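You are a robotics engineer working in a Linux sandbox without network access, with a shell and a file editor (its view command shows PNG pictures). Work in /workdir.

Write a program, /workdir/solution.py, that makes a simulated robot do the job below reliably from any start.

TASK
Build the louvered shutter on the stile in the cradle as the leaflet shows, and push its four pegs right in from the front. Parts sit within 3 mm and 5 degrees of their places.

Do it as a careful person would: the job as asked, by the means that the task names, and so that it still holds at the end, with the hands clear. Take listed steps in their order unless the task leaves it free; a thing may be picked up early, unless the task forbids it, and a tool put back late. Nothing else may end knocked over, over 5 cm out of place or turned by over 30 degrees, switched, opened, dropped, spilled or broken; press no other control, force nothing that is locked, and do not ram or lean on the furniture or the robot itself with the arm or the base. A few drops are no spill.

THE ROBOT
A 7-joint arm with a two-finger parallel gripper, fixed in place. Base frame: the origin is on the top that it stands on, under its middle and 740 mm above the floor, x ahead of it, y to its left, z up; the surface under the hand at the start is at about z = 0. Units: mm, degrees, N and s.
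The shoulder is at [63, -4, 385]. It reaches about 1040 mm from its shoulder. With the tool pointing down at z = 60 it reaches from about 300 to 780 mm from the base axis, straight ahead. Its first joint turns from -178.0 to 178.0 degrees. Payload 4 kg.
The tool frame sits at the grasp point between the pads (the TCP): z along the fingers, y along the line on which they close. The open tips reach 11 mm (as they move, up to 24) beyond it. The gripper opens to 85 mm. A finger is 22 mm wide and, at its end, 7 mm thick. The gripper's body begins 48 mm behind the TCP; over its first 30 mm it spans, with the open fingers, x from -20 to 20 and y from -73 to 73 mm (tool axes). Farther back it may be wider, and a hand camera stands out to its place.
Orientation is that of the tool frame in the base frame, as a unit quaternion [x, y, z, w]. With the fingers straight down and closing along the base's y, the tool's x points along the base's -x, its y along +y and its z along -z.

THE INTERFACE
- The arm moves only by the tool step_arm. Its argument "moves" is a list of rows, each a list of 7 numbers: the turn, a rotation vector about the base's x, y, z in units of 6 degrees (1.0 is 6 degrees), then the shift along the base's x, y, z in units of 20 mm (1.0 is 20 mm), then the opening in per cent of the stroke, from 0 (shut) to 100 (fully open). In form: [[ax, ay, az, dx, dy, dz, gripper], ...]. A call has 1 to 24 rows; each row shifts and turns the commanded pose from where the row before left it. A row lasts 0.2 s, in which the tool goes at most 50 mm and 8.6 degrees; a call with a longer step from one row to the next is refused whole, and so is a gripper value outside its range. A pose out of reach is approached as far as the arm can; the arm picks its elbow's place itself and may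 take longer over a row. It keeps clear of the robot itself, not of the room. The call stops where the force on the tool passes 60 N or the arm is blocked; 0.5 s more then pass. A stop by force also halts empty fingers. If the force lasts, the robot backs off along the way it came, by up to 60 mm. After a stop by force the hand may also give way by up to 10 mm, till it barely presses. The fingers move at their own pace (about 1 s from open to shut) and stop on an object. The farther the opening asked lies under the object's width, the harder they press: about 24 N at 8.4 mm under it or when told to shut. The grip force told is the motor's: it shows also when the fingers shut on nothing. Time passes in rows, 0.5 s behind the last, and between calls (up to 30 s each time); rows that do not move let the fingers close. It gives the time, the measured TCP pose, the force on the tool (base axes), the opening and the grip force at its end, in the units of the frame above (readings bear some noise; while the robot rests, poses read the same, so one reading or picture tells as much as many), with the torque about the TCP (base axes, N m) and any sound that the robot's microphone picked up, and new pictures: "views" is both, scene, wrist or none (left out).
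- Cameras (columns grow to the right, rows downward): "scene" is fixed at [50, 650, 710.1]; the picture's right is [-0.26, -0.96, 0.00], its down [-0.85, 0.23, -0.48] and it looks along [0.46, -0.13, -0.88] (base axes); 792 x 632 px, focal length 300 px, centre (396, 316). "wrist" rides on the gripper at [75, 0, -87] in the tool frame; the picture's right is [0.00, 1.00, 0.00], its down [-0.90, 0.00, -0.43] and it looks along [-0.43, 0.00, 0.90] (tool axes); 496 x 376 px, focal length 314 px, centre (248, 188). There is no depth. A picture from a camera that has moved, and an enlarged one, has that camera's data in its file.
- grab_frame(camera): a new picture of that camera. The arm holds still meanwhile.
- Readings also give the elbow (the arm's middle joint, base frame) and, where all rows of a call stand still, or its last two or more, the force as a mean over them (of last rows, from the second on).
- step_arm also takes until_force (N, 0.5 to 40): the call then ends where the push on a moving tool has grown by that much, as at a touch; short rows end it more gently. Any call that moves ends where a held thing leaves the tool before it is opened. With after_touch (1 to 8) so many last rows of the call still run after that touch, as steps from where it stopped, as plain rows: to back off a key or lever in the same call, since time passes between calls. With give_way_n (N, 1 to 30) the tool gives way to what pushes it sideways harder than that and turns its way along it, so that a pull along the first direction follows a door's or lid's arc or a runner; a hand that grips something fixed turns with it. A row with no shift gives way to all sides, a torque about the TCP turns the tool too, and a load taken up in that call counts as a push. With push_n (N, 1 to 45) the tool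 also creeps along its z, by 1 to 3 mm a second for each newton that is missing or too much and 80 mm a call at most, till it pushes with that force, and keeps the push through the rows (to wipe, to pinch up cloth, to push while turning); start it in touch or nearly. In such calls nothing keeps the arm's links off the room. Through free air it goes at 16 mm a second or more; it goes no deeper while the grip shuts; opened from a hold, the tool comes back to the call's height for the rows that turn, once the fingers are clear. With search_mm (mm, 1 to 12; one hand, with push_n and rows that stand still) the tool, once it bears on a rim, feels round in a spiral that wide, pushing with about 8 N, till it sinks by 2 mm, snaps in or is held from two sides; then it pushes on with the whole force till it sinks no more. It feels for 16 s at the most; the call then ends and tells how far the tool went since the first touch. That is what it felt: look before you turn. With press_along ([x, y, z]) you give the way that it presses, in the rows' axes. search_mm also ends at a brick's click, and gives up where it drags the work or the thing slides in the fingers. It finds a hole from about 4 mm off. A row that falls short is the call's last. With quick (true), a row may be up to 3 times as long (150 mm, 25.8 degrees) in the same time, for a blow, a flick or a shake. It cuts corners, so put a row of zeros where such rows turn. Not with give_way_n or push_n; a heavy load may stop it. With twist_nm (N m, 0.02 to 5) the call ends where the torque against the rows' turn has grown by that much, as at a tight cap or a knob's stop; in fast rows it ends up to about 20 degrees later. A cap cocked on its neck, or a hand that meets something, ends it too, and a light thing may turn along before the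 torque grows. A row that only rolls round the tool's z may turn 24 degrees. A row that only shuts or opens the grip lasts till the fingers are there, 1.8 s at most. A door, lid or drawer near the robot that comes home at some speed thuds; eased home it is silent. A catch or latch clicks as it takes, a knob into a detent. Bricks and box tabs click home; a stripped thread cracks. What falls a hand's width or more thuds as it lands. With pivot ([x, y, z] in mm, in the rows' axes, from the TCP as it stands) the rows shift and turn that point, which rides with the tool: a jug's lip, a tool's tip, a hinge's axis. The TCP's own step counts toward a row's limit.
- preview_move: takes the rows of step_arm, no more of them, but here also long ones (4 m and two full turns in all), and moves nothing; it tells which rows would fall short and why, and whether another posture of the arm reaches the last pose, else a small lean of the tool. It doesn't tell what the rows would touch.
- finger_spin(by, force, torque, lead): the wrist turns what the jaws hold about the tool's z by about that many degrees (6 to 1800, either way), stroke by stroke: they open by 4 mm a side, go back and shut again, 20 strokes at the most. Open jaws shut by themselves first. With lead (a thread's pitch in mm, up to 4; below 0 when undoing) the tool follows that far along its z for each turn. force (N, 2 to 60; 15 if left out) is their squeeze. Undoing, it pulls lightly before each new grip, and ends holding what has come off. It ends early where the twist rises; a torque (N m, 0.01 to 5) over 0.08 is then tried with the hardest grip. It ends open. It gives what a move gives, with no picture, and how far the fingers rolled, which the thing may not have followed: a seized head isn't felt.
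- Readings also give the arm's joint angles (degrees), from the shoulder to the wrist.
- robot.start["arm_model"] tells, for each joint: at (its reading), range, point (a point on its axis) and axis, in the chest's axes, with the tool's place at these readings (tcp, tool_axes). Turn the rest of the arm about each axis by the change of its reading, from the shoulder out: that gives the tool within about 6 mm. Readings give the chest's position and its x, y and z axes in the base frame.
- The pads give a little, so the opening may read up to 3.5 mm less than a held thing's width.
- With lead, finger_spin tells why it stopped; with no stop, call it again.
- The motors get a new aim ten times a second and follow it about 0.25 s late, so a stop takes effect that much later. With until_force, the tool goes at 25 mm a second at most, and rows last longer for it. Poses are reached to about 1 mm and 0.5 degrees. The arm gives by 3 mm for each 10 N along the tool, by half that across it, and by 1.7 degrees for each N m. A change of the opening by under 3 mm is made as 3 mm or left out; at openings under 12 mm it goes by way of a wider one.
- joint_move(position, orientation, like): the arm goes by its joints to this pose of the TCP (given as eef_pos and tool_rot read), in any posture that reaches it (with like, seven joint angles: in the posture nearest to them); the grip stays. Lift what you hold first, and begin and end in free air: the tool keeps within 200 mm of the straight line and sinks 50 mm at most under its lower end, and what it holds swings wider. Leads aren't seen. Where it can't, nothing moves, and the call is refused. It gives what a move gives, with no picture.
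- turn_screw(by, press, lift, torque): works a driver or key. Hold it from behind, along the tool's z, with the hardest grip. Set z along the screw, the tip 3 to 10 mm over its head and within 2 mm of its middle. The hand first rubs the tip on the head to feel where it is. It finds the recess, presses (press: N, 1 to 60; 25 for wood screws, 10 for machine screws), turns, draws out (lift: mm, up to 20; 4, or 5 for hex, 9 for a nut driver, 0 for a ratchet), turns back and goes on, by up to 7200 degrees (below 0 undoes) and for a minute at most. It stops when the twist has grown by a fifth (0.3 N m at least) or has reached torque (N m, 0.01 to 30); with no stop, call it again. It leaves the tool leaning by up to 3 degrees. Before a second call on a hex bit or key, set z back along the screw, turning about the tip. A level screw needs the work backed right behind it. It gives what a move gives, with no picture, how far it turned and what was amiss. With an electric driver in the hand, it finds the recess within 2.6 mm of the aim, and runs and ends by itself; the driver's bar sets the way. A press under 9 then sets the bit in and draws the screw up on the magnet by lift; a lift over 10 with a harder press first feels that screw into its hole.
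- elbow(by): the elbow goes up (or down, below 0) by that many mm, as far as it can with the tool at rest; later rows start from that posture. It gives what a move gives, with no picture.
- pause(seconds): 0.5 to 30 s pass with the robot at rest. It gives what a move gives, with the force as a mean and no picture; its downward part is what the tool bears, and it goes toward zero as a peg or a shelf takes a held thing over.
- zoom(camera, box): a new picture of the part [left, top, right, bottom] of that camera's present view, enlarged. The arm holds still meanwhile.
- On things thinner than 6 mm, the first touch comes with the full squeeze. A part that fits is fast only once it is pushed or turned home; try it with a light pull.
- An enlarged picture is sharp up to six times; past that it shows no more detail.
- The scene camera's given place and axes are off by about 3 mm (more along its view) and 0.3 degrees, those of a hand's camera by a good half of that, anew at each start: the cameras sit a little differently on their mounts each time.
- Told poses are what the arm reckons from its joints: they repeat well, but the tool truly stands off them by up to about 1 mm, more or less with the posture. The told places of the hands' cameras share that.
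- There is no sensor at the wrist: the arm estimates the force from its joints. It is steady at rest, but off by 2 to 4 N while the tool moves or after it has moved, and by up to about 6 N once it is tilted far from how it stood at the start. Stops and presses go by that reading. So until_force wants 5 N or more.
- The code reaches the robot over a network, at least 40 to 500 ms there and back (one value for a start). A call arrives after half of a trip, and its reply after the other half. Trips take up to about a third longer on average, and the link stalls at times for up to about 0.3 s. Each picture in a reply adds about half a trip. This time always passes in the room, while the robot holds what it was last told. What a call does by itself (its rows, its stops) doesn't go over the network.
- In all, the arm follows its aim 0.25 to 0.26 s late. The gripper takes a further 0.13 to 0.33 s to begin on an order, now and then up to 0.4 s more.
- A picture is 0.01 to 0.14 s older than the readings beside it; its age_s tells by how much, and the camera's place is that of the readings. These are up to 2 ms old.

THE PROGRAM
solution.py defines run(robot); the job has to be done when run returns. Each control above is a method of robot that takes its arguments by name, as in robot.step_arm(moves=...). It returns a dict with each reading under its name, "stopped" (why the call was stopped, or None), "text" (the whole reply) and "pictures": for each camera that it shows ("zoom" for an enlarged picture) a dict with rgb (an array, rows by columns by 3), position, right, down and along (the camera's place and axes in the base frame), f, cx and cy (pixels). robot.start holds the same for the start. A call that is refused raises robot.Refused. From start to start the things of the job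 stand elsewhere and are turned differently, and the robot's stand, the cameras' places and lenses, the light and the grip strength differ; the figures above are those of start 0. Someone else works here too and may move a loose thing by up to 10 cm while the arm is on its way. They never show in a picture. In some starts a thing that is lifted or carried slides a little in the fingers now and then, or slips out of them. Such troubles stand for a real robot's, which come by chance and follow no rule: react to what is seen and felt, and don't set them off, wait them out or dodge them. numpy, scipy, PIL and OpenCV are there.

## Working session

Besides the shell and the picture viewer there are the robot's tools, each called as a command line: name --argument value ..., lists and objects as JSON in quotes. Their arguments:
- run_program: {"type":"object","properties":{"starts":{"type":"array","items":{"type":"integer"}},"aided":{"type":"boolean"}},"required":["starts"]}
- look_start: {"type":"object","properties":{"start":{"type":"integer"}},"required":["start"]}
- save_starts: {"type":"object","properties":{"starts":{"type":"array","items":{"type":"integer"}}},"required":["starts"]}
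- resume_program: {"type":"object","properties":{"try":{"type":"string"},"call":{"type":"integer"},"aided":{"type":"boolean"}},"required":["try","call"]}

Start 0 reads:
time: 0.0
eef_pos: [384.8, 338.6, 276.5]
tool_rot: [0.0, 1.0, 0.0, 0.0]
ft_force: [0.0, 0.0, 0.0]
wrist_torque: [0.0, 0.0, 0.0]
width: 85.2
grip_force: 0.1
joint angles: [40.4, 29.3, -8.5, 93.0, 4.9, 58.0, 129.7]
elbow: [219.9, 128.9, 752.1]
chest position: [0.1, -0.1, 384.8]
chest axes: [[1.0, 0.0, 0.0], [0.0, 1.0, 0.0], [0.0, 0.0, 1.0]]
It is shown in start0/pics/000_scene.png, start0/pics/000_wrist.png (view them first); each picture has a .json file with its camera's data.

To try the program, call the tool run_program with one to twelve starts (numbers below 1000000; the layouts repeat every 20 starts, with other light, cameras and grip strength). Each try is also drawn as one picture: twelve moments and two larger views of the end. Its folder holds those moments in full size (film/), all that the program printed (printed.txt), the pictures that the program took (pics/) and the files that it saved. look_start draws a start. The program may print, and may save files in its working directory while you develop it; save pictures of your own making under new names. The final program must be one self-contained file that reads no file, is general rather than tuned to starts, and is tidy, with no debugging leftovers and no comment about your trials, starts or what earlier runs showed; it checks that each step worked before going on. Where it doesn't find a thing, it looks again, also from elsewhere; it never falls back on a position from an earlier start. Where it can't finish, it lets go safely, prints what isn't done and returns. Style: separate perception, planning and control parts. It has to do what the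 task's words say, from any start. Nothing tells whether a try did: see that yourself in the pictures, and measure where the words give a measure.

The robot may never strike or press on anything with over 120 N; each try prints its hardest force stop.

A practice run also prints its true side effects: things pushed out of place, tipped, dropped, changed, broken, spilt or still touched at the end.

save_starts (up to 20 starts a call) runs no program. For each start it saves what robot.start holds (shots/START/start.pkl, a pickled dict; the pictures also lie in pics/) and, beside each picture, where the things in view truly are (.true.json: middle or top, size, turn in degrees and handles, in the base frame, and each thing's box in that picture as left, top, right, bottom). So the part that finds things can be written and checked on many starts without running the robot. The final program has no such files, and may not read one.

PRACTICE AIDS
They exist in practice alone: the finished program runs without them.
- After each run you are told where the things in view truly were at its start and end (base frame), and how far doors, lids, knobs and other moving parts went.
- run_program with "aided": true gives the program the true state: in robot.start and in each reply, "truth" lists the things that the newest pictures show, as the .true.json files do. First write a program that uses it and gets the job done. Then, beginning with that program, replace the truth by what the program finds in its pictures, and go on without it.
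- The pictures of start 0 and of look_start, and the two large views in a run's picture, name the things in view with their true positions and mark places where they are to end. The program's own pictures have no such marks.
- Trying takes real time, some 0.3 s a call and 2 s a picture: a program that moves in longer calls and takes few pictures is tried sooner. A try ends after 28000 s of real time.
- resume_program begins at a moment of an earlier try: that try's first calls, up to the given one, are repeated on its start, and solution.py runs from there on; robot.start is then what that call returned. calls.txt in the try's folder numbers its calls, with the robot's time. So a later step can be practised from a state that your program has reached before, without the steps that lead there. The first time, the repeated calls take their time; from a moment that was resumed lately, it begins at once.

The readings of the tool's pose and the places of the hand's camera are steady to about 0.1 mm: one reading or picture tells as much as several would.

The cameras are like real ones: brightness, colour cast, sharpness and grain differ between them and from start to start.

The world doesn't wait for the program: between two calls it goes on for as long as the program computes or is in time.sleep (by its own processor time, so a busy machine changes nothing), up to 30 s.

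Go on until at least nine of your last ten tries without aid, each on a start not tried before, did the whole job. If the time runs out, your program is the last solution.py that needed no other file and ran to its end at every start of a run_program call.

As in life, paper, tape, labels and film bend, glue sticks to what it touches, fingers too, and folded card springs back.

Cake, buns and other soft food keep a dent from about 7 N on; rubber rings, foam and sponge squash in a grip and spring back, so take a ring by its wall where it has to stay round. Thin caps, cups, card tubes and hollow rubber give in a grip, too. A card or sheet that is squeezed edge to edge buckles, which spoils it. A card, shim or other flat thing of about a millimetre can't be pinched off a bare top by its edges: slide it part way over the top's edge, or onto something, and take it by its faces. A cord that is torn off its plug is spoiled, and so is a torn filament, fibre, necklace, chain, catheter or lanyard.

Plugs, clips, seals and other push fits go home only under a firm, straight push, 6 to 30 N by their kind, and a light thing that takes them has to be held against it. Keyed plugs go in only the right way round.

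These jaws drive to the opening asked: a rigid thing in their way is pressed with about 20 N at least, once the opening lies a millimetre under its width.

```bash
cd /workdir; ls -laR . | head -50; cat start0/pics/*.json; nproc; free -g; python3 -c "import numpy, scipy, cv2, PIL; print(numpy.__version__, scipy.__version__, cv2.__version__, PIL.__version__)"
```

```text
.:
total 16
drwxr-xr-x  4 agent agent 4096 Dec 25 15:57 .
drwxr-xr-x 22 root  root  4096 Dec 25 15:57 ..
drwxr-xr-x  2 agent agent 4096 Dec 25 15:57 pics
drwxr-xr-x  3 agent agent 4096 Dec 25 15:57 start0

./pics:
total 8
drwxr-xr-x 2 agent agent 4096 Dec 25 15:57 .
drwxr-xr-x 4 agent agent 4096 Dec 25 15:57 ..

./start0:
total 12
drwxr-xr-x 3 agent agent 4096 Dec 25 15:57 .
drwxr-xr-x 4 agent agent 4096 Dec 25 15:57 ..
drwxr-xr-x 2 agent agent 4096 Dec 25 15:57 pics

./start0/pics:
total 1004
drwxr-xr-x 2 agent agent   4096 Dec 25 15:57 .
drwxr-xr-x 3 agent agent   4096 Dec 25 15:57 ..
-rw-r--r-- 1 agent agent    193 Jan  1  1970 000_scene.json
-rw-r--r-- 1 agent agent 776326 Jan  1  1970 000_scene.png
-rw-r--r-- 1 agent agent    193 Jan  1  1970 000_wrist.json
-rw-r--r-- 1 agent agent 232910 Jan  1  1970 000_wrist.png
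{"position": [50.0, 650.0, 710.1], "right": [-0.2637, -0.9646, 0.0], "down": [-0.8457, 0.2312, -0.481], "along": [0.464, -0.1268, -0.8767], "f": 299.5, "cx": 396.0, "cy": 316.0, "age_s": 0.118}{"position": [309.0, 339.0, 363.2], "right": [0.0006, 1.0, -0.0009], "down": [0.9036, -0.0002, 0.4283], "along": [0.4283, -0.0011, -0.9036], "f": 314.3, "cx": 248.0, "cy": 188.0, "age_s": 0.04}2
               total        used        free      shared  buff/cache   available
Mem:               3           0           3           0           0           3
Swap:              0           0           0
2.3.5 1.16.1 4.12.0 12.3.0
```

View /workdir/start0/pics/000_scene.png

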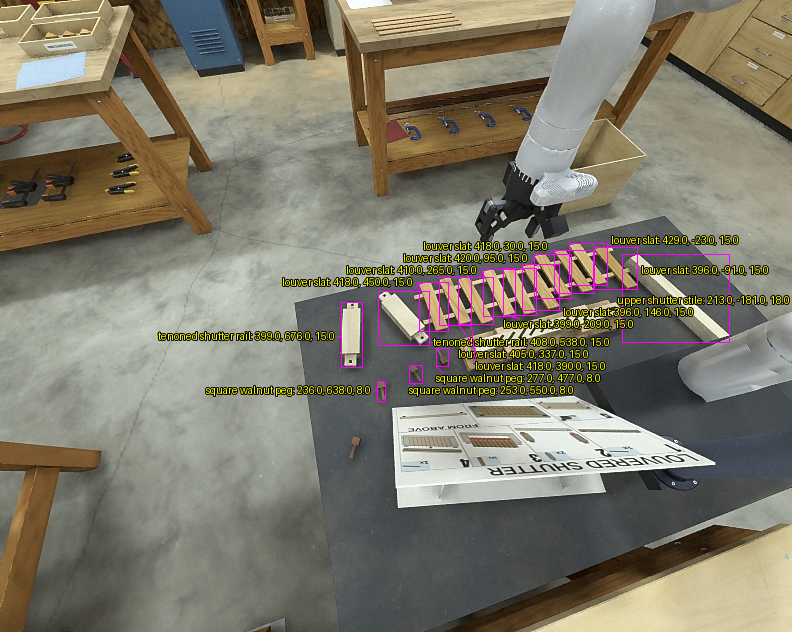

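View /workdir/start0/pics/000_wrist.png

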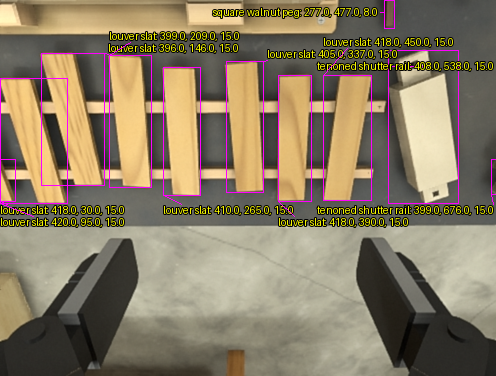

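save_starts --starts '[0,1,2,3,4,5,6,7,8,9,10,11,12,13,14,15,16,17,18,19]'

```text
shots/0: start.pkl, pics/000_scene.true.json, pics/000_wrist.true.json
shots/1: start.pkl, pics/000_scene.true.json, pics/000_wrist.true.json
shots/2: start.pkl, pics/000_scene.true.json, pics/000_wrist.true.json
shots/3: start.pkl, pics/000_scene.true.json, pics/000_wrist.true.json
shots/4: start.pkl, pics/000_scene.true.json, pics/000_wrist.true.json
shots/5: start.pkl, pics/000_scene.true.json, pics/000_wrist.true.json
shots/6: start.pkl, pics/000_scene.true.json, pics/000_wrist.true.json
shots/7: start.pkl, pics/000_scene.true.json, pics/000_wrist.true.json
shots/8: start.pkl, pics/000_scene.true.json, pics/000_wrist.true.json
shots/9: start.pkl, pics/000_scene.true.json, pics/000_wrist.true.json
shots/10: start.pkl, pics/000_scene.true.json, pics/000_wrist.true.json
shots/11: start.pkl, pics/000_scene.true.json, pics/000_wrist.true.json
shots/12: start.pkl, pics/000_scene.true.json, pics/000_wrist.true.json
shots/13: start.pkl, pics/000_scene.true.json, pics/000_wrist.true.json
shots/14: start.pkl, pics/000_scene.true.json, pics/000_wrist.true.json
shots/15: start.pkl, pics/000_scene.true.json, pics/000_wrist.true.json
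shots/16: start.pkl, pics/000_scene.true.json, pics/000_wrist.true.json
shots/17: start.pkl, pics/000_scene.true.json, pics/000_wrist.true.json
shots/18: start.pkl, pics/000_scene.true.json, pics/000_wrist.true.json
shots/19: start.pkl, pics/000_scene.true.json, pics/000_wrist.true.json
```

look_start --start 1

```text
time: 0.0
eef_pos: [518.1, -162.2, 294.2]
tool_rot: [0.001, 1.0, 0.001, 0.0]
ft_force: [0.0, 0.0, 0.0]
wrist_torque: [0.0, 0.0, 0.0]
width: 85.0
grip_force: 0.1
joint angles: [6.6, 33.8, 42.4, 89.3, -24.2, 66.5, -139.3]
elbow: [297.1, 20.0, 732.1]
chest position: [0.0, -0.1, 384.8]
chest axes: [[1.0, -0.0002, 0.0], [0.0002, 1.0, 0.0], [0.0, 0.0, 1.0]]
pictures: runs/002_start1/pics/000_scene.png, runs/002_start1/pics/000_wrist.png
```

```bash
cd /workdir; cat shots/0/pics/000_scene.true.json; echo; cat shots/0/pics/000_wrist.true.json | head -50; ls -R shots/0; python3 -c "
import pickle
d=pickle.load(open('shots/0/start.pkl','rb'))
for k,v in d.items():
    if k!='pictures': print(k, ':', v)
for k,v in d['pictures'].items(): print(k, {a:(b if a!='rgb' else b.shape) for a,b in v.items()})
"
```

```text
{"time_s": 0.0, "things": [{"name": "upper shutter stile", "centre": [213.0, -181.0, 18.0], "size": [390.0, 30.0, 36.0], "yaw": -170.0, "tilt": 0, "foot_top_z": [0.0, 36.0], "box": [622, 254, 729, 342]}, {"name": "tenoned shutter rail", "centre": [408.0, 538.0, 15.0], "size": [45.0, 30.0, 178.0], "yaw": 112.0, "tilt": 90, "foot_top_z": [0.0, 30.0], "box": [378, 291, 429, 345]}, {"name": "tenoned shutter rail", "centre": [399.0, 676.0, 15.0], "size": [45.0, 30.0, 178.0], "yaw": 77.0, "tilt": 90, "foot_top_z": [0.0, 30.0], "box": [341, 302, 362, 367]}, {"name": "louver slat", "centre": [396.0, -91.0, 15.0], "size": [32.0, 6.0, 147.0], "yaw": 93.0, "tilt":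 90, "foot_top_z": [12.0, 18.0], "box": [594, 247, 637, 289]}, {"name": "louver slat", "centre": [429.0, -23.0, 15.0], "size": [32.0, 6.0, 147.0], "yaw": 88.0, "tilt": 90, "foot_top_z": [12.0, 18.0], "box": [569, 243, 607, 285]}, {"name": "louver slat", "centre": [418.0, 30.0, 15.0], "size": [32.0, 6.0, 147.0], "yaw": 90.0, "tilt": 90, "foot_top_z": [12.0, 18.0], "box": [554, 250, 593, 293]}, {"name": "louver slat", "centre": [420.0, 95.0, 15.0], "size": [32.0, 6.0, 147.0], "yaw": 90.0, "tilt": 90, "foot_top_z": [12.0, 18.0], "box": [534, 254, 571, 298]}, {"name": "louver slat", "centre": [396.0, 146.0, 15.0], "size": [32.0, 6.0, 147.0], "yaw": 90.0, "tilt": 90, "foot_top_z": [12.0, 18.0], "box": [522, 264, 559, 310]}, {"name": "louver slat", "centre": [399.0, 209.0, 15.0], "size": [32.0, 6.0, 147.0], "yaw": 86.0, "tilt": 90, "foot_top_z": [12.0, 18.0], "box": [503, 268, 536, 315]}, {"name": "louver slat", "centre": [410.0, 265.0, 15.0], "size": [32.0, 6.0, 147.0], "yaw": 88.0, "tilt": 90, "foot_top_z": [12.0, 18.0], "box": [483, 269, 515, 316]}, {"name": "louver slat", "centre": [405.0, 337.0, 15.0], "size": [32.0, 6.0, 147.0], "yaw": 93.0, "tilt": 90, "foot_top_z": [12.0, 18.0], "box": [458, 277, 493, 324]}, {"name": "louver slat", "centre": [418.0, 390.0, 15.0], "size": [32.0, 6.0, 147.0], "yaw": 92.0, "tilt": 90, "foot_top_z": [12.0, 18.0], "box": [439, 277, 471, 325]}, {"name": "louver slat", "centre": [418.0, 450.0, 15.0], "size": [32.0, 6.0, 147.0], "yaw": 89.0, "tilt": 90, "foot_top_z": [12.0, 18.0], "box": [419, 282, 448, 331]}, {"name": "square walnut peg", "centre": [277.0, 477.0, 8.0], "size": [16.0, 46.0, 16.0], "yaw": -82.0, "tilt": 0, "foot_top_z": [0.0, 16.0], "box": [436, 348, 448, 366]}, {"name": "square walnut peg", "centre": [253.0, 550.0, 8.0], "size":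 [16.0, 46.0, 16.0], "yaw": 103.0, "tilt": 0, "foot_top_z": [0.0, 16.0], "box": [409, 365, 422, 383]}, {"name": "square walnut peg", "centre": [236.0, 638.0, 8.0], "size": [16.0, 46.0, 16.0], "yaw": 85.0, "tilt": 0, "foot_top_z": [0.0, 16.0], "box": [377, 381, 385, 401]}]}
{"time_s": 0.0, "things": [{"name": "upper shutter stile", "centre": [213.0, -181.0, 18.0], "size": [390.0, 30.0, 36.0], "yaw": -170.0, "tilt": 0, "foot_top_z": [0.0, 36.0]}, {"name": "tenoned shutter rail", "centre": [408.0, 538.0, 15.0], "size": [45.0, 30.0, 178.0], "yaw": 112.0, "tilt": 90, "foot_top_z": [0.0, 30.0], "box": [388, 50, 458, 203]}, {"name": "tenoned shutter rail", "centre": [399.0, 676.0, 15.0], "size": [45.0, 30.0, 178.0], "yaw": 77.0, "tilt": 90, "foot_top_z": [0.0, 30.0], "box": [491, 159, 496, 194]}, {"name": "louver slat", "centre": [396.0, -91.0, 15.0], "size": [32.0, 6.0, 147.0], "yaw": 93.0, "tilt": 90, "foot_top_z": [12.0, 18.0]}, {"name": "louver slat", "centre": [429.0, -23.0, 15.0], "size": [32.0, 6.0, 147.0], "yaw": 88.0, "tilt": 90, "foot_top_z": [12.0, 18.0]}, {"name": "louver slat", "centre": [418.0, 30.0, 15.0], "size": [32.0, 6.0, 147.0], "yaw": 90.0, "tilt": 90, "foot_top_z": [12.0, 18.0], "box": [0, 159, 15, 201]}, {"name": "louver slat", "centre": [420.0, 95.0, 15.0], "size": [32.0, 6.0, 147.0], "yaw": 90.0, "tilt": 90, "foot_top_z": [12.0, 18.0], "box": [0, 78, 67, 203]}, {"name": "louver slat", "centre": [396.0, 146.0, 15.0], "size": [32.0, 6.0, 147.0], "yaw": 90.0, "tilt": 90, "foot_top_z": [12.0, 18.0], "box": [41, 53, 104, 185]}, {"name": "louver slat", "centre": [399.0, 209.0, 15.0], "size": [32.0, 6.0, 147.0], "yaw": 86.0, "tilt": 90, "foot_top_z": [12.0, 18.0], "box": [109, 55, 151, 187]}, {"name": "louver slat", "centre": [410.0, 265.0, 15.0], "size": [32.0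, 6.0, 147.0], "yaw": 88.0, "tilt": 90, "foot_top_z": [12.0, 18.0], "box": [163, 67, 200, 195]}, {"name": "louver slat", "centre": [405.0, 337.0, 15.0], "size": [32.0, 6.0, 147.0], "yaw": 93.0, "tilt": 90, "foot_top_z": [12.0, 18.0], "box": [226, 61, 263, 192]}, {"name": "louver slat", "centre": [418.0, 390.0, 15.0], "size": [32.0, 6.0, 147.0], "yaw": 92.0, "tilt": 90, "foot_top_z": [12.0, 18.0], "box": [278, 75, 311, 201]}, {"name": "louver slat", "centre": [418.0, 450.0, 15.0], "size": [32.0, 6.0, 147.0], "yaw": 89.0, "tilt": 90, "foot_top_z": [12.0, 18.0], "box": [323, 75, 371, 200]}, {"name": "square walnut peg", "centre": [277.0, 477.0, 8.0], "size": [16.0, 46.0, 16.0], "yaw": -82.0, "tilt": 0, "foot_top_z": [0.0, 16.0], "box": [384, 0, 394, 28]}, {"name": "square walnut peg", "centre": [253.0, 550.0, 8.0], "size": [16.0, 46.0, 16.0], "yaw": 103.0, "tilt": 0, "foot_top_z": [0.0, 16.0]}, {"name": "square walnut peg", "centre": [236.0, 638.0, 8.0], "size": [16.0, 46.0, 16.0], "yaw": 85.0, "tilt": 0, "foot_top_z": [0.0, 16.0]}]}shots/0:
pics
start.pkl

shots/0/pics:
000_scene.json
000_scene.png
000_scene.true.json
000_wrist.json
000_wrist.png
000_wrist.true.json
stopped : None
text : time: 0.0
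eef_pos: [384.8, 338.6, 276.5]
tool_rot: [0.0, 1.0, 0.0, 0.0]
ft_force: [0.0, 0.0, 0.0]
wrist_torque: [0.0, 0.0, 0.0]
width: 85.2
grip_force: 0.1
joint angles: [40.4, 29.3, -8.5, 93.0, 4.9, 58.0, 129.7]
elbow: [219.9, 128.9, 752.1]
chest position: [0.1, -0.1, 384.8]
chest axes: [[1.0, 0.0, 0.0], [0.0, 1.0, 0.0], [0.0, 0.0, 1.0]]
time : 0.0
eef_pos : [384.8, 338.6, 276.5]
tool_rot : [0.0, 1.0, 0.0, 0.0]
ft_force : [0.0, 0.0, 0.0]
wrist_torque : [0.0, 0.0, 0.0]
width : 85.2
grip_force : 0.1
joint angles : [40.4, 29.3, -8.5, 93.0, 4.9, 58.0, 129.7]
elbow : [219.9, 128.9, 752.1]
chest position : [0.1, -0.1, 384.8]
chest axes : [[1.0, 0.0, 0.0], [0.0, 1.0, 0.0], [0.0, 0.0, 1.0]]
arm_model : {'at': [40.38, 29.33, -8.48, 93.05, 4.86, 58.01, 129.66], 'range': [[-175.0, 175.0], [-126.0, 126.0], [-175.0, 175.0], [2.0, 145.0], [-175.0, 175.0], [-117.0, 117.0], [-175.0, 175.0]], 'point': [[60.0, 0.0, -128.3], [63.5, -4.1, 0.0], [146.1, 57.8, 183.4], [219.9, 128.9, 367.3], [327.9, 269.3, 257.3], [385.0, 338.6, 201.1], [384.8, 338.6, 33.7]], 'axis': [[0.0, 0.0, 1.0], [-0.6479, 0.7618, 0.0], [-0.3731, -0.3174, -0.8718], [-0.7387, 0.6702, 0.0722], [-0.5407, -0.6531, 0.5301], [-0.7701, 0.6379, 0.0003], [0.0005, 0.0001, 1.0]], 'slides': [False, False, False, False, False, False, False], 'tcp': [384.7, 338.6, -108.4], 'tool_axes': [[-1.0, -0.0005, 0.0005], [-0.0005, 1.0, -0.0001], [-0.0005, -0.0001, -1.0]]}
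scene {'position': array([ 50. , 650. , 710.1]), 'right': array([-0.2637, -0.9646,  0.    ]), 'down': array([-0.8457,  0.2312, -0.481 ]), 'along': array([ 0.464 , -0.1268, -0.8767]), 'f': 299.5, 'cx': 396.0, 'cy': 316.0, 'age_s': 0.118, 'rgb': (632, 792, 3)}
wrist {'position': array([309. , 339. , 363.2]), 'right': array([ 6.e-04,  1.e+00, -9.e-04]), 'down': array([ 9.036e-01, -2.000e-04,  4.283e-01]), 'along': array([ 0.4283, -0.0011, -0.9036]), 'f': 314.3, 'cx': 248.0, 'cy': 188.0, 'age_s': 0.04, 'rgb': (376, 496, 3)}
```

View /workdir/runs/002_start1/pics/000_scene.png

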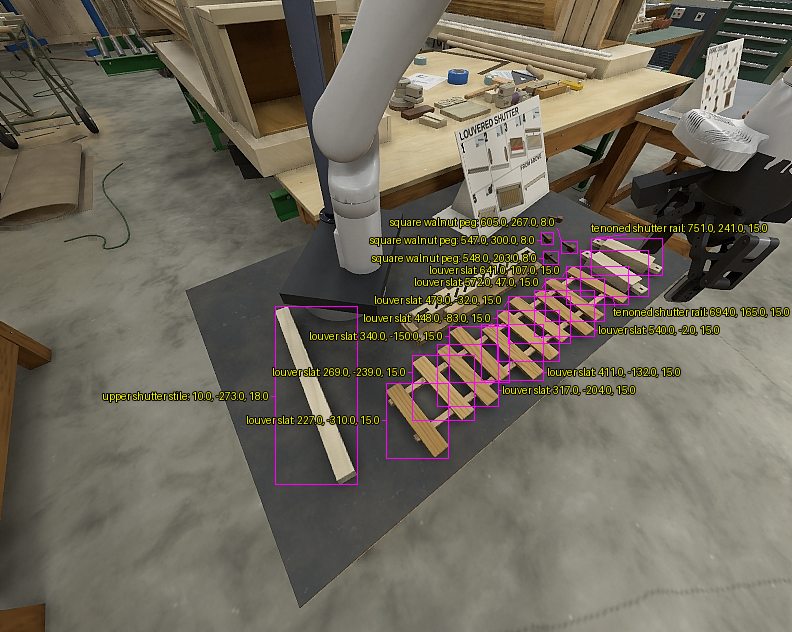

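```bash
cd /workdir; mkdir -p tmp; cat > tmp/mont.py <<'E'
import pickle, numpy as np, cv2, json
from PIL import Image
for g in range(5):
    ims=[]
    for s in range(g*4,g*4+4):
        d=pickle.load(open(f'shots/{s}/start.pkl','rb'))
        im=d['pictures']['scene']['rgb'].copy()
        cv2.putText(im,str(s),(10,30),0,1,(255,0,0),2)
        ims.append(im)
    Image.fromarray(np.vstack([np.hstack(ims[:2]),np.hstack(ims[2:])])).save(f'tmp/m{g}.png')
for s in range(20):
    d=pickle.load(open(f'shots/{s}/start.pkl','rb'))
    p=d['pictures']['scene']; w=d['pictures']['wrist']
    T=json.load(open(f'shots/{s}/pics/000_scene.true.json'))['things']
    print(s,d['eef_pos'],d['tool_rot'],'cam',p['position'],p['along'],p['f'],p['rgb'].shape,w['f'],w['rgb'].shape,'sh',d['arm_model']['point'][0],d['chest position'], len(T))
    print('   ',[ (t['name'].split()[-1],t['centre'],t['yaw'],t['size']) for t in T if 'slat' not in t['name']])
    sl=[t for t in T if 'slat' in t['name']]
    print('   slats',len(sl),sl[0]['centre'],sl[-1]['centre'],sl[0]['size'],[t['yaw'] for t in sl])
E
python3 tmp/mont.py
```

```text
0 [384.8, 338.6, 276.5] [0.0, 1.0, 0.0, 0.0] cam [ 50.  650.  710.1] [ 0.464  -0.1268 -0.8767] 299.5 (632, 792, 3) 314.3 (376, 496, 3) sh [60.0, 0.0, -128.3] [0.1, -0.1, 384.8] 16
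    [('stile', [213.0, -181.0, 18.0], -170.0, [390.0, 30.0, 36.0]), ('rail', [408.0, 538.0, 15.0], 112.0, [45.0, 30.0, 178.0]), ('rail', [399.0, 676.0, 15.0], 77.0, [45.0, 30.0, 178.0]), ('peg', [277.0, 477.0, 8.0], -82.0, [16.0, 46.0, 16.0]), ('peg', [253.0, 550.0, 8.0], 103.0, [16.0, 46.0, 16.0]), ('peg', [236.0, 638.0, 8.0], 85.0, [16.0, 46.0, 16.0])]
   slats 10 [396.0, -91.0, 15.0] [418.0, 450.0, 15.0] [32.0, 6.0, 147.0] [93.0, 88.0, 90.0, 90.0, 90.0, 86.0, 88.0, 93.0, 92.0, 89.0]
1 [518.1, -162.2, 294.2] [0.001, 1.0, 0.001, 0.0] cam [ 220.  -500.   550.1] [-0.1023  0.6118 -0.7843] 292.4 (632, 792, 3) 314.3 (376, 496, 3) sh [60.0, 0.0, -128.3] [0.0, -0.1, 384.8] 16
    [('stile', [10.0, -273.0, 18.0], 128.0, [390.0, 30.0, 36.0]), ('rail', [694.0, 165.0, 15.0], 40.0, [45.0, 30.0, 178.0]), ('rail', [751.0, 241.0, 15.0], 53.0, [45.0, 30.0, 178.0]), ('peg', [548.0, 203.0, 8.0], -145.0, [16.0, 46.0, 16.0]), ('peg', [547.0, 300.0, 8.0], 25.0, [16.0, 46.0, 16.0]), ('peg', [605.0, 267.0, 8.0], 39.0, [16.0, 46.0, 16.0])]
   slats 10 [227.0, -310.0, 15.0] [641.0, 107.0, 15.0] [32.0, 6.0, 147.0] [45.0, 46.0, 45.0, 45.0, 43.0, 45.0, 46.0, 42.0, 42.0, 51.0]
2 [269.9, 398.0, 307.0] [-0.001, 1.0, 0.0, 0.0] cam [ 400. -500.  710.] [-0.1608  0.6953 -0.7005] 387.9 (632, 792, 3) 314.3 (376, 496, 3) sh [60.0, 0.0, -128.3] [0.1, -0.2, 384.9] 16
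    [('stile', [245.0, -168.0, 18.0], -174.0, [390.0, 30.0, 36.0]), ('rail', [474.0, 578.0, 15.0], 86.0, [45.0, 30.0, 178.0]), ('rail', [436.0, 670.0, 15.0], 91.0, [45.0, 30.0, 178.0]), ('peg', [270.0, 517.0, 8.0], 134.0, [16.0, 46.0, 16.0]), ('peg', [357.0, 519.0, 8.0], 71.0, [16.0, 46.0, 16.0]), ('peg', [234.0, 576.0, 8.0], 66.0, [16.0, 46.0, 16.0])]
   slats 10 [400.0, -74.0, 12.0] [475.0, 514.0, 15.0] [32.0, 6.0, 147.0] [100.0, 89.0, 91.0, 89.0, 90.0, 96.0, 89.0, 87.0, 88.0, 88.0]
3 [523.0, 148.4, 347.6] [0.0, 1.0, 0.0, 0.0] cam [  50. -500.  550.] [ 0.5182  0.5629 -0.644 ] 334.8 (632, 792, 3) 314.3 (376, 496, 3) sh [60.0, 0.0, -128.3] [-0.0, 0.0, 384.7] 16
    [('stile', [178.0, -327.0, 18.0], 125.0, [390.0, 30.0, 36.0]), ('rail', [766.0, 123.0, 15.0], 53.0, [45.0, 30.0, 178.0]), ('rail', [856.0, 204.0, 15.0], 37.0, [45.0, 30.0, 178.0]), ('peg', [635.0, 197.0, 8.0], 51.0, [16.0, 46.0, 16.0]), ('peg', [580.0, 289.0, 8.0], 87.0, [16.0, 46.0, 16.0]), ('peg', [649.0, 326.0, 8.0], 45.0, [16.0, 46.0, 16.0])]
   slats 10 [323.0, -341.0, 15.0] [706.0, 68.0, 15.0] [32.0, 6.0, 147.0] [40.0, 39.0, 44.0, 46.0, 44.0, 45.0, 37.0, 49.0, 48.0, 43.0]
4 [369.5, 198.4, 294.9] [0.0, 1.0, 0.0, 0.001] cam [ 220. -650.  550.] [-0.0522  0.866  -0.4973] 407.3 (632, 792, 3) 314.3 (376, 496, 3) sh [60.0, 0.0, -128.3] [0.0, 0.1, 384.7] 16
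    [('stile', [286.0, -146.0, 18.0], 170.0, [390.0, 30.0, 36.0]), ('rail', [458.0, 602.0, 15.0], 102.0, [45.0, 30.0, 178.0]), ('rail', [477.0, 691.0, 15.0], 87.0, [45.0, 30.0, 178.0]), ('peg', [226.0, 433.0, 8.0], -69.0, [16.0, 46.0, 16.0]), ('peg', [235.0, 631.0, 8.0], 113.0, [16.0, 46.0, 16.0]), ('peg', [253.0, 769.0, 8.0], -47.0, [16.0, 46.0, 16.0])]
   slats 10 [396.0, -47.0, 12.0] [472.0, 498.0, 15.0] [32.0, 6.0, 147.0] [87.0, 100.0, 90.0, 94.0, 90.0, 89.0, 85.0, 90.0, 90.0, 91.0]
5 [391.8, -266.3, 291.1] [0.0, 1.0, 0.0, 0.0] cam [220.  500.  710.1] [ 0.2866 -0.618  -0.732 ] 333.7 (632, 792, 3) 314.3 (376, 496, 3) sh [60.0, 0.0, -128.3] [-0.1, 0.2, 384.8] 16
    [('stile', [-1.0, -242.0, 18.0], 142.0, [390.0, 30.0, 36.0]), ('rail', [660.0, 146.0, 15.0], 41.0, [45.0, 30.0, 178.0]), ('rail', [745.0, 235.0, 15.0], 13.0, [45.0, 30.0, 178.0]), ('peg', [401.0, 242.0, 8.0], 69.0, [16.0, 46.0, 16.0]), ('peg', [425.0, 282.0, 8.0], 38.0, [16.0, 46.0, 16.0]), ('peg', [521.0, 220.0, 8.0], 67.0, [16.0, 46.0, 16.0])]
   slats 10 [216.0, -333.0, 13.0] [614.0, 93.0, 15.0] [32.0, 6.0, 147.0] [59.0, 45.0, 39.0, 47.0, 42.0, 45.0, 44.0, 44.0, 51.0, 44.0]
6 [513.5, 140.7, 326.1] [0.002, 1.0, 0.001, 0.0] cam [ 220.  -650.   710.1] [ 0.0725  0.6804 -0.7292] 374.7 (632, 792, 3) 314.3 (376, 496, 3) sh [60.0, 0.0, -128.3] [0.1, -0.1, 384.8] 16
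    [('stile', [42.0, -305.0, 18.0], 135.0, [390.0, 30.0, 36.0]), ('rail', [760.0, 96.0, 15.0], 49.0, [45.0, 30.0, 178.0]), ('rail', [825.0, 172.0, 15.0], 53.0, [45.0, 30.0, 178.0]), ('peg', [544.0, 196.0, 8.0], -115.0, [16.0, 46.0, 16.0]), ('peg', [579.0, 251.0, 8.0], -87.0, [16.0, 46.0, 16.0]), ('peg', [614.0, 197.0, 8.0], -120.0, [16.0, 46.0, 16.0])]
   slats 10 [247.0, -385.0, 3.0] [707.0, 40.0, 15.0] [32.0, 6.0, 147.0] [43.0, 44.0, 45.0, 41.0, 42.0, 47.0, 46.0, 50.0, 43.0, 57.0]
7 [522.5, 182.8, 328.2] [-0.002, 1.0, 0.001, 0.001] cam [ 220.  -650.   710.1] [-0.2291  0.7538 -0.6159] 396.9 (632, 792, 3) 314.3 (376, 496, 3) sh [60.0, 0.0, -128.3] [0.1, -0.1, 385.0] 16
    [('stile', [141.0, -212.0, 18.0], 159.0, [390.0, 30.0, 36.0]), ('rail', [272.0, 545.0, 15.0], 84.0, [45.0, 30.0, 178.0]), ('rail', [301.0, 649.0, 15.0], 85.0, [45.0, 30.0, 178.0]), ('peg', [153.0, 473.0, 8.0], 103.0, [16.0, 46.0, 16.0]), ('peg', [141.0, 539.0, 8.0], 87.0, [16.0, 46.0, 16.0]), ('peg', [144.0, 607.0, 8.0], -40.0, [16.0, 46.0, 16.0])]
   slats 10 [308.0, -90.0, 15.0] [320.0, 462.0, 15.0] [32.0, 6.0, 147.0] [93.0, 84.0, 90.0, 90.0, 88.0, 90.0, 91.0, 86.0, 94.0, 83.0]
8 [420.1, -344.2, 266.2] [0.0, 1.0, 0.0, 0.0] cam [  50.  -500.   710.1] [ 0.1033  0.5637 -0.8195] 339.1 (632, 792, 3) 314.3 (376, 496, 3) sh [60.0, 0.0, -128.3] [0.0, -0.1, 384.8] 16
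    [('stile', [112.0, -325.0, 18.0], 135.0, [390.0, 30.0, 36.0]), ('rail', [742.0, 104.0, 15.0], 58.0, [45.0, 30.0, 178.0]), ('rail', [826.0, 209.0, 15.0], 43.0, [45.0, 30.0, 178.0]), ('peg', [595.0, 163.0, 8.0], -46.0, [16.0, 46.0, 16.0]), ('peg', [629.0, 207.0, 8.0], 41.0, [16.0, 46.0, 16.0]), ('peg', [683.0, 280.0, 8.0], 49.0, [16.0, 46.0, 16.0])]
   slats 10 [257.0, -315.0, 13.0] [674.0, 37.0, 15.0] [32.0, 6.0, 147.0] [53.0, 46.0, 44.0, 43.0, 40.0, 48.0, 45.0, 43.0, 44.0, 33.0]
9 [542.8, -15.3, 316.2] [0.0, 1.0, 0.001, 0.0] cam [ 220. -500.  550.] [ 0.0522  0.8116 -0.5819] 355.9 (632, 792, 3) 314.3 (376, 496, 3) sh [60.0, 0.0, -128.3] [0.1, -0.1, 384.9] 16
    [('stile', [289.0, -178.0, 18.0], -178.0, [390.0, 30.0, 36.0]), ('rail', [436.0, 596.0, 15.0], 96.0, [45.0, 30.0, 178.0]), ('rail', [474.0, 707.0, 15.0], 101.0, [45.0, 30.0, 178.0]), ('peg', [214.0, 399.0, 8.0], 122.0, [16.0, 46.0, 16.0]), ('peg', [264.0, 546.0, 8.0], 95.0, [16.0, 46.0, 16.0]), ('peg', [312.0, 707.0, 8.0], 60.0, [16.0, 46.0, 16.0])]
   slats 10 [437.0, -105.0, 3.0] [455.0, 494.0, 15.0] [32.0, 6.0, 147.0] [85.0, 96.0, 85.0, 94.0, 90.0, 85.0, 89.0, 94.0, 91.0, 89.0]
10 [102.2, 448.3, 353.7] [0.0, 1.0, 0.0, 0.0] cam [ 400. -650.  710.] [-0.2037  0.8666 -0.4556] 315.1 (632, 792, 3) 314.3 (376, 496, 3) sh [60.0, 0.0, -128.3] [-0.1, 0.0, 384.8] 16
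    [('stile', [178.0, -199.0, 18.0], -169.0, [390.0, 30.0, 36.0]), ('rail', [417.0, 575.0, 15.0], 97.0, [45.0, 30.0, 178.0]), ('rail', [385.0, 710.0, 15.0], 86.0, [45.0, 30.0, 178.0]), ('peg', [166.0, 493.0, 8.0], -68.0, [16.0, 46.0, 16.0]), ('peg', [226.0, 586.0, 8.0], 59.0, [16.0, 46.0, 16.0]), ('peg', [165.0, 632.0, 8.0], 97.0, [16.0, 46.0, 16.0])]
   slats 10 [351.0, -72.0, 12.0] [423.0, 493.0, 15.0] [32.0, 6.0, 147.0] [113.0, 87.0, 90.0, 95.0, 91.0, 93.0, 93.0, 90.0, 91.0, 89.0]
11 [512.2, 112.8, 265.9] [0.0, 1.0, 0.0, 0.0] cam [ 220.  -650.   710.1] [ 0.0304  0.7052 -0.7084] 403.3 (632, 792, 3) 314.3 (376, 496, 3) sh [60.0, 0.0, -128.3] [-0.0, -0.2, 384.7] 16
    [('stile', [277.0, -193.0, 18.0], 170.0, [390.0, 30.0, 36.0]), ('rail', [448.0, 581.0, 15.0], 83.0, [45.0, 30.0, 178.0]), ('rail', [460.0, 727.0, 15.0], 100.0, [45.0, 30.0, 178.0]), ('peg', [309.0, 611.0, 8.0], 99.0, [16.0, 46.0, 16.0]), ('peg', [300.0, 669.0, 8.0], 9.0, [16.0, 46.0, 16.0]), ('peg', [238.0, 751.0, 8.0], 66.0, [16.0, 46.0, 16.0])]
   slats 10 [455.0, -58.0, 15.0] [477.0, 492.0, 15.0] [32.0, 6.0, 147.0] [85.0, 89.0, 91.0, 89.0, 89.0, 87.0, 89.0, 96.0, 92.0, 89.0]
12 [341.7, 389.5, 314.6] [-0.001, 1.0, 0.0, 0.0] cam [ 50.  650.  550.1] [ 0.4321 -0.3382 -0.836 ] 265.4 (632, 792, 3) 314.3 (376, 496, 3) sh [60.0, 0.0, -128.3] [0.1, 0.0, 384.7] 16
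    [('stile', [314.0, -104.0, 18.0], -158.0, [390.0, 30.0, 36.0]), ('rail', [462.0, 698.0, 15.0], 83.0, [45.0, 30.0, 178.0]), ('rail', [446.0, 785.0, 15.0], 80.0, [45.0, 30.0, 178.0]), ('peg', [226.0, 530.0, 8.0], -27.0, [16.0, 46.0, 16.0]), ('peg', [341.0, 588.0, 8.0], 97.0, [16.0, 46.0, 16.0]), ('peg', [251.0, 652.0, 8.0], 101.0, [16.0, 46.0, 16.0])]
   slats 10 [351.0, 29.0, 9.0] [463.0, 602.0, 15.0] [32.0, 6.0, 147.0] [95.0, 92.0, 90.0, 87.0, 92.0, 94.0, 90.0, 88.0, 87.0, 92.0]
13 [141.0, 451.7, 300.9] [-0.001, 1.0, 0.001, 0.0] cam [ 400. -650.  710.] [-0.2556  0.6958 -0.6713] 331.7 (632, 792, 3) 314.3 (376, 496, 3) sh [60.0, 0.0, -128.3] [0.1, 0.1, 384.6] 16
    [('stile', [264.0, -196.0, 18.0], 179.0, [390.0, 30.0, 36.0]), ('rail', [472.0, 594.0, 15.0], 87.0, [45.0, 30.0, 178.0]), ('rail', [477.0, 716.0, 15.0], 97.0, [45.0, 30.0, 178.0]), ('peg', [257.0, 488.0, 8.0], 46.0, [16.0, 46.0, 16.0]), ('peg', [248.0, 543.0, 8.0], -118.0, [16.0, 46.0, 16.0]), ('peg', [247.0, 685.0, 8.0], 89.0, [16.0, 46.0, 16.0])]
   slats 10 [460.0, -56.0, 15.0] [484.0, 506.0, 15.0] [32.0, 6.0, 147.0] [106.0, 92.0, 95.0, 92.0, 86.0, 94.0, 93.0, 95.0, 95.0, 81.0]
14 [366.7, -400.8, 268.9] [0.0, 1.0, 0.0, 0.0] cam [  50.  -500.   710.1] [ 0.4126  0.2981 -0.8608] 391.7 (632, 792, 3) 314.3 (376, 496, 3) sh [60.0, 0.0, -128.3] [-0.1, 0.1, 384.8] 16
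    [('stile', [152.0, -293.0, 18.0], 136.0, [390.0, 30.0, 36.0]), ('rail', [711.0, 183.0, 15.0], 27.0, [45.0, 30.0, 178.0]), ('rail', [808.0, 258.0, 15.0], 40.0, [45.0, 30.0, 178.0]), ('peg', [559.0, 226.0, 8.0], 0.0, [16.0, 46.0, 16.0]), ('peg', [529.0, 278.0, 8.0], -53.0, [16.0, 46.0, 16.0]), ('peg', [662.0, 337.0, 8.0], 67.0, [16.0, 46.0, 16.0])]
   slats 10 [226.0, -245.0, 11.0] [669.0, 97.0, 15.0] [32.0, 6.0, 147.0] [52.0, 49.0, 38.0, 47.0, 43.0, 45.0, 43.0, 39.0, 45.0, 42.0]
15 [536.0, 176.6, 285.4] [0.0, 1.0, 0.0, 0.0] cam [ 50. 500. 710.] [ 0.3229 -0.2814 -0.9036] 302.7 (632, 792, 3) 314.3 (376, 496, 3) sh [60.0, 0.0, -128.3] [-0.1, 0.0, 384.7] 16
    [('stile', [180.0, -203.0, 18.0], -168.0, [390.0, 30.0, 36.0]), ('rail', [367.0, 604.0, 15.0], 91.0, [45.0, 30.0, 178.0]), ('rail', [360.0, 711.0, 15.0], 106.0, [45.0, 30.0, 178.0]), ('peg', [211.0, 500.0, 8.0], 110.0, [16.0, 46.0, 16.0]), ('peg', [212.0, 569.0, 8.0], 78.0, [16.0, 46.0, 16.0]), ('peg', [217.0, 618.0, 8.0], 78.0, [16.0, 46.0, 16.0])]
   slats 10 [364.0, -52.0, 15.0] [383.0, 514.0, 15.0] [32.0, 6.0, 147.0] [88.0, 85.0, 88.0, 87.0, 89.0, 86.0, 89.0, 96.0, 92.0, 83.0]
16 [283.9, 347.3, 337.9] [0.0, 1.0, 0.0, 0.0] cam [400.  650.  710.1] [ 0.0711 -0.3003 -0.9512] 348.3 (632, 792, 3) 314.3 (376, 496, 3) sh [60.0, 0.0, -128.3] [0.0, -0.0, 384.8] 16
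    [('stile', [306.0, -140.0, 18.0], 174.0, [390.0, 30.0, 36.0]), ('rail', [448.0, 572.0, 15.0], 90.0, [45.0, 30.0, 178.0]), ('rail', [456.0, 704.0, 15.0], 62.0, [45.0, 30.0, 178.0]), ('peg', [296.0, 498.0, 8.0], 6.0, [16.0, 46.0, 16.0]), ('peg', [355.0, 497.0, 8.0], 68.0, [16.0, 46.0, 16.0]), ('peg', [314.0, 645.0, 8.0], 125.0, [16.0, 46.0, 16.0])]
   slats 10 [460.0, -47.0, 15.0] [477.0, 505.0, 15.0] [32.0, 6.0, 147.0] [97.0, 88.0, 92.0, 92.0, 91.0, 85.0, 89.0, 91.0, 92.0, 94.0]
17 [459.9, 7.2, 370.2] [0.001, 1.0, 0.0, 0.0] cam [  50. -500.  550.] [ 0.4127  0.621  -0.6664] 305.2 (632, 792, 3) 314.3 (376, 496, 3) sh [60.0, 0.0, -128.3] [0.1, -0.1, 384.8] 16
    [('stile', [15.0, -238.0, 18.0], 130.0, [390.0, 30.0, 36.0]), ('rail', [675.0, 101.0, 15.0], 31.0, [45.0, 30.0, 178.0]), ('rail', [770.0, 199.0, 15.0], 50.0, [45.0, 30.0, 178.0]), ('peg', [480.0, 201.0, 8.0], -150.0, [16.0, 46.0, 16.0]), ('peg', [569.0, 189.0, 8.0], 61.0, [16.0, 46.0, 16.0]), ('peg', [534.0, 119.0, 8.0], 105.0, [16.0, 46.0, 16.0])]
   slats 10 [249.0, -371.0, 15.0] [627.0, 23.0, 15.0] [32.0, 6.0, 147.0] [43.0, 42.0, 47.0, 44.0, 44.0, 41.0, 43.0, 43.0, 46.0, 48.0]
18 [491.2, -270.9, 325.0] [0.0, 1.0, 0.0, 0.0] cam [  50.  -650.   710.1] [ 0.5421  0.3904 -0.7441] 368.2 (632, 792, 3) 314.3 (376, 496, 3) sh [60.0, 0.0, -128.3] [0.1, 0.1, 384.7] 16
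    [('stile', [168.0, -366.0, 18.0], 140.0, [390.0, 30.0, 36.0]), ('rail', [749.0, 68.0, 15.0], 52.0, [45.0, 30.0, 178.0]), ('rail', [830.0, 203.0, 15.0], 70.0, [45.0, 30.0, 178.0]), ('peg', [571.0, 178.0, 8.0], 82.0, [16.0, 46.0, 16.0]), ('peg', [482.0, 223.0, 8.0], -98.0, [16.0, 46.0, 16.0]), ('peg', [601.0, 241.0, 8.0], 75.0, [16.0, 46.0, 16.0])]
   slats 10 [309.0, -382.0, 15.0] [705.0, 9.0, 15.0] [32.0, 6.0, 147.0] [44.0, 48.0, 51.0, 49.0, 43.0, 41.0, 49.0, 45.0, 45.0, 46.0]
19 [410.1, 232.0, 271.6] [0.0, 1.0, 0.0, 0.0] cam [  50. -500.  550.] [ 0.2584  0.6375 -0.7258] 302.4 (632, 792, 3) 314.3 (376, 496, 3) sh [60.0, 0.0, -128.3] [0.1, 0.1, 384.7] 16
    [('stile', [48.0, -283.0, 18.0], 139.0, [390.0, 30.0, 36.0]), ('rail', [728.0, 118.0, 15.0], 44.0, [45.0, 30.0, 178.0]), ('rail', [786.0, 206.0, 15.0], 71.0, [45.0, 30.0, 178.0]), ('peg', [567.0, 206.0, 8.0], 28.0, [16.0, 46.0, 16.0]), ('peg', [451.0, 218.0, 8.0], 28.0, [16.0, 46.0, 16.0]), ('peg', [614.0, 277.0, 8.0], 66.0, [16.0, 46.0, 16.0])]
   slats 10 [254.0, -338.0, 15.0] [683.0, 68.0, 15.0] [32.0, 6.0, 147.0] [52.0, 41.0, 46.0, 38.0, 44.0, 48.0, 44.0, 43.0, 40.0, 54.0]
```

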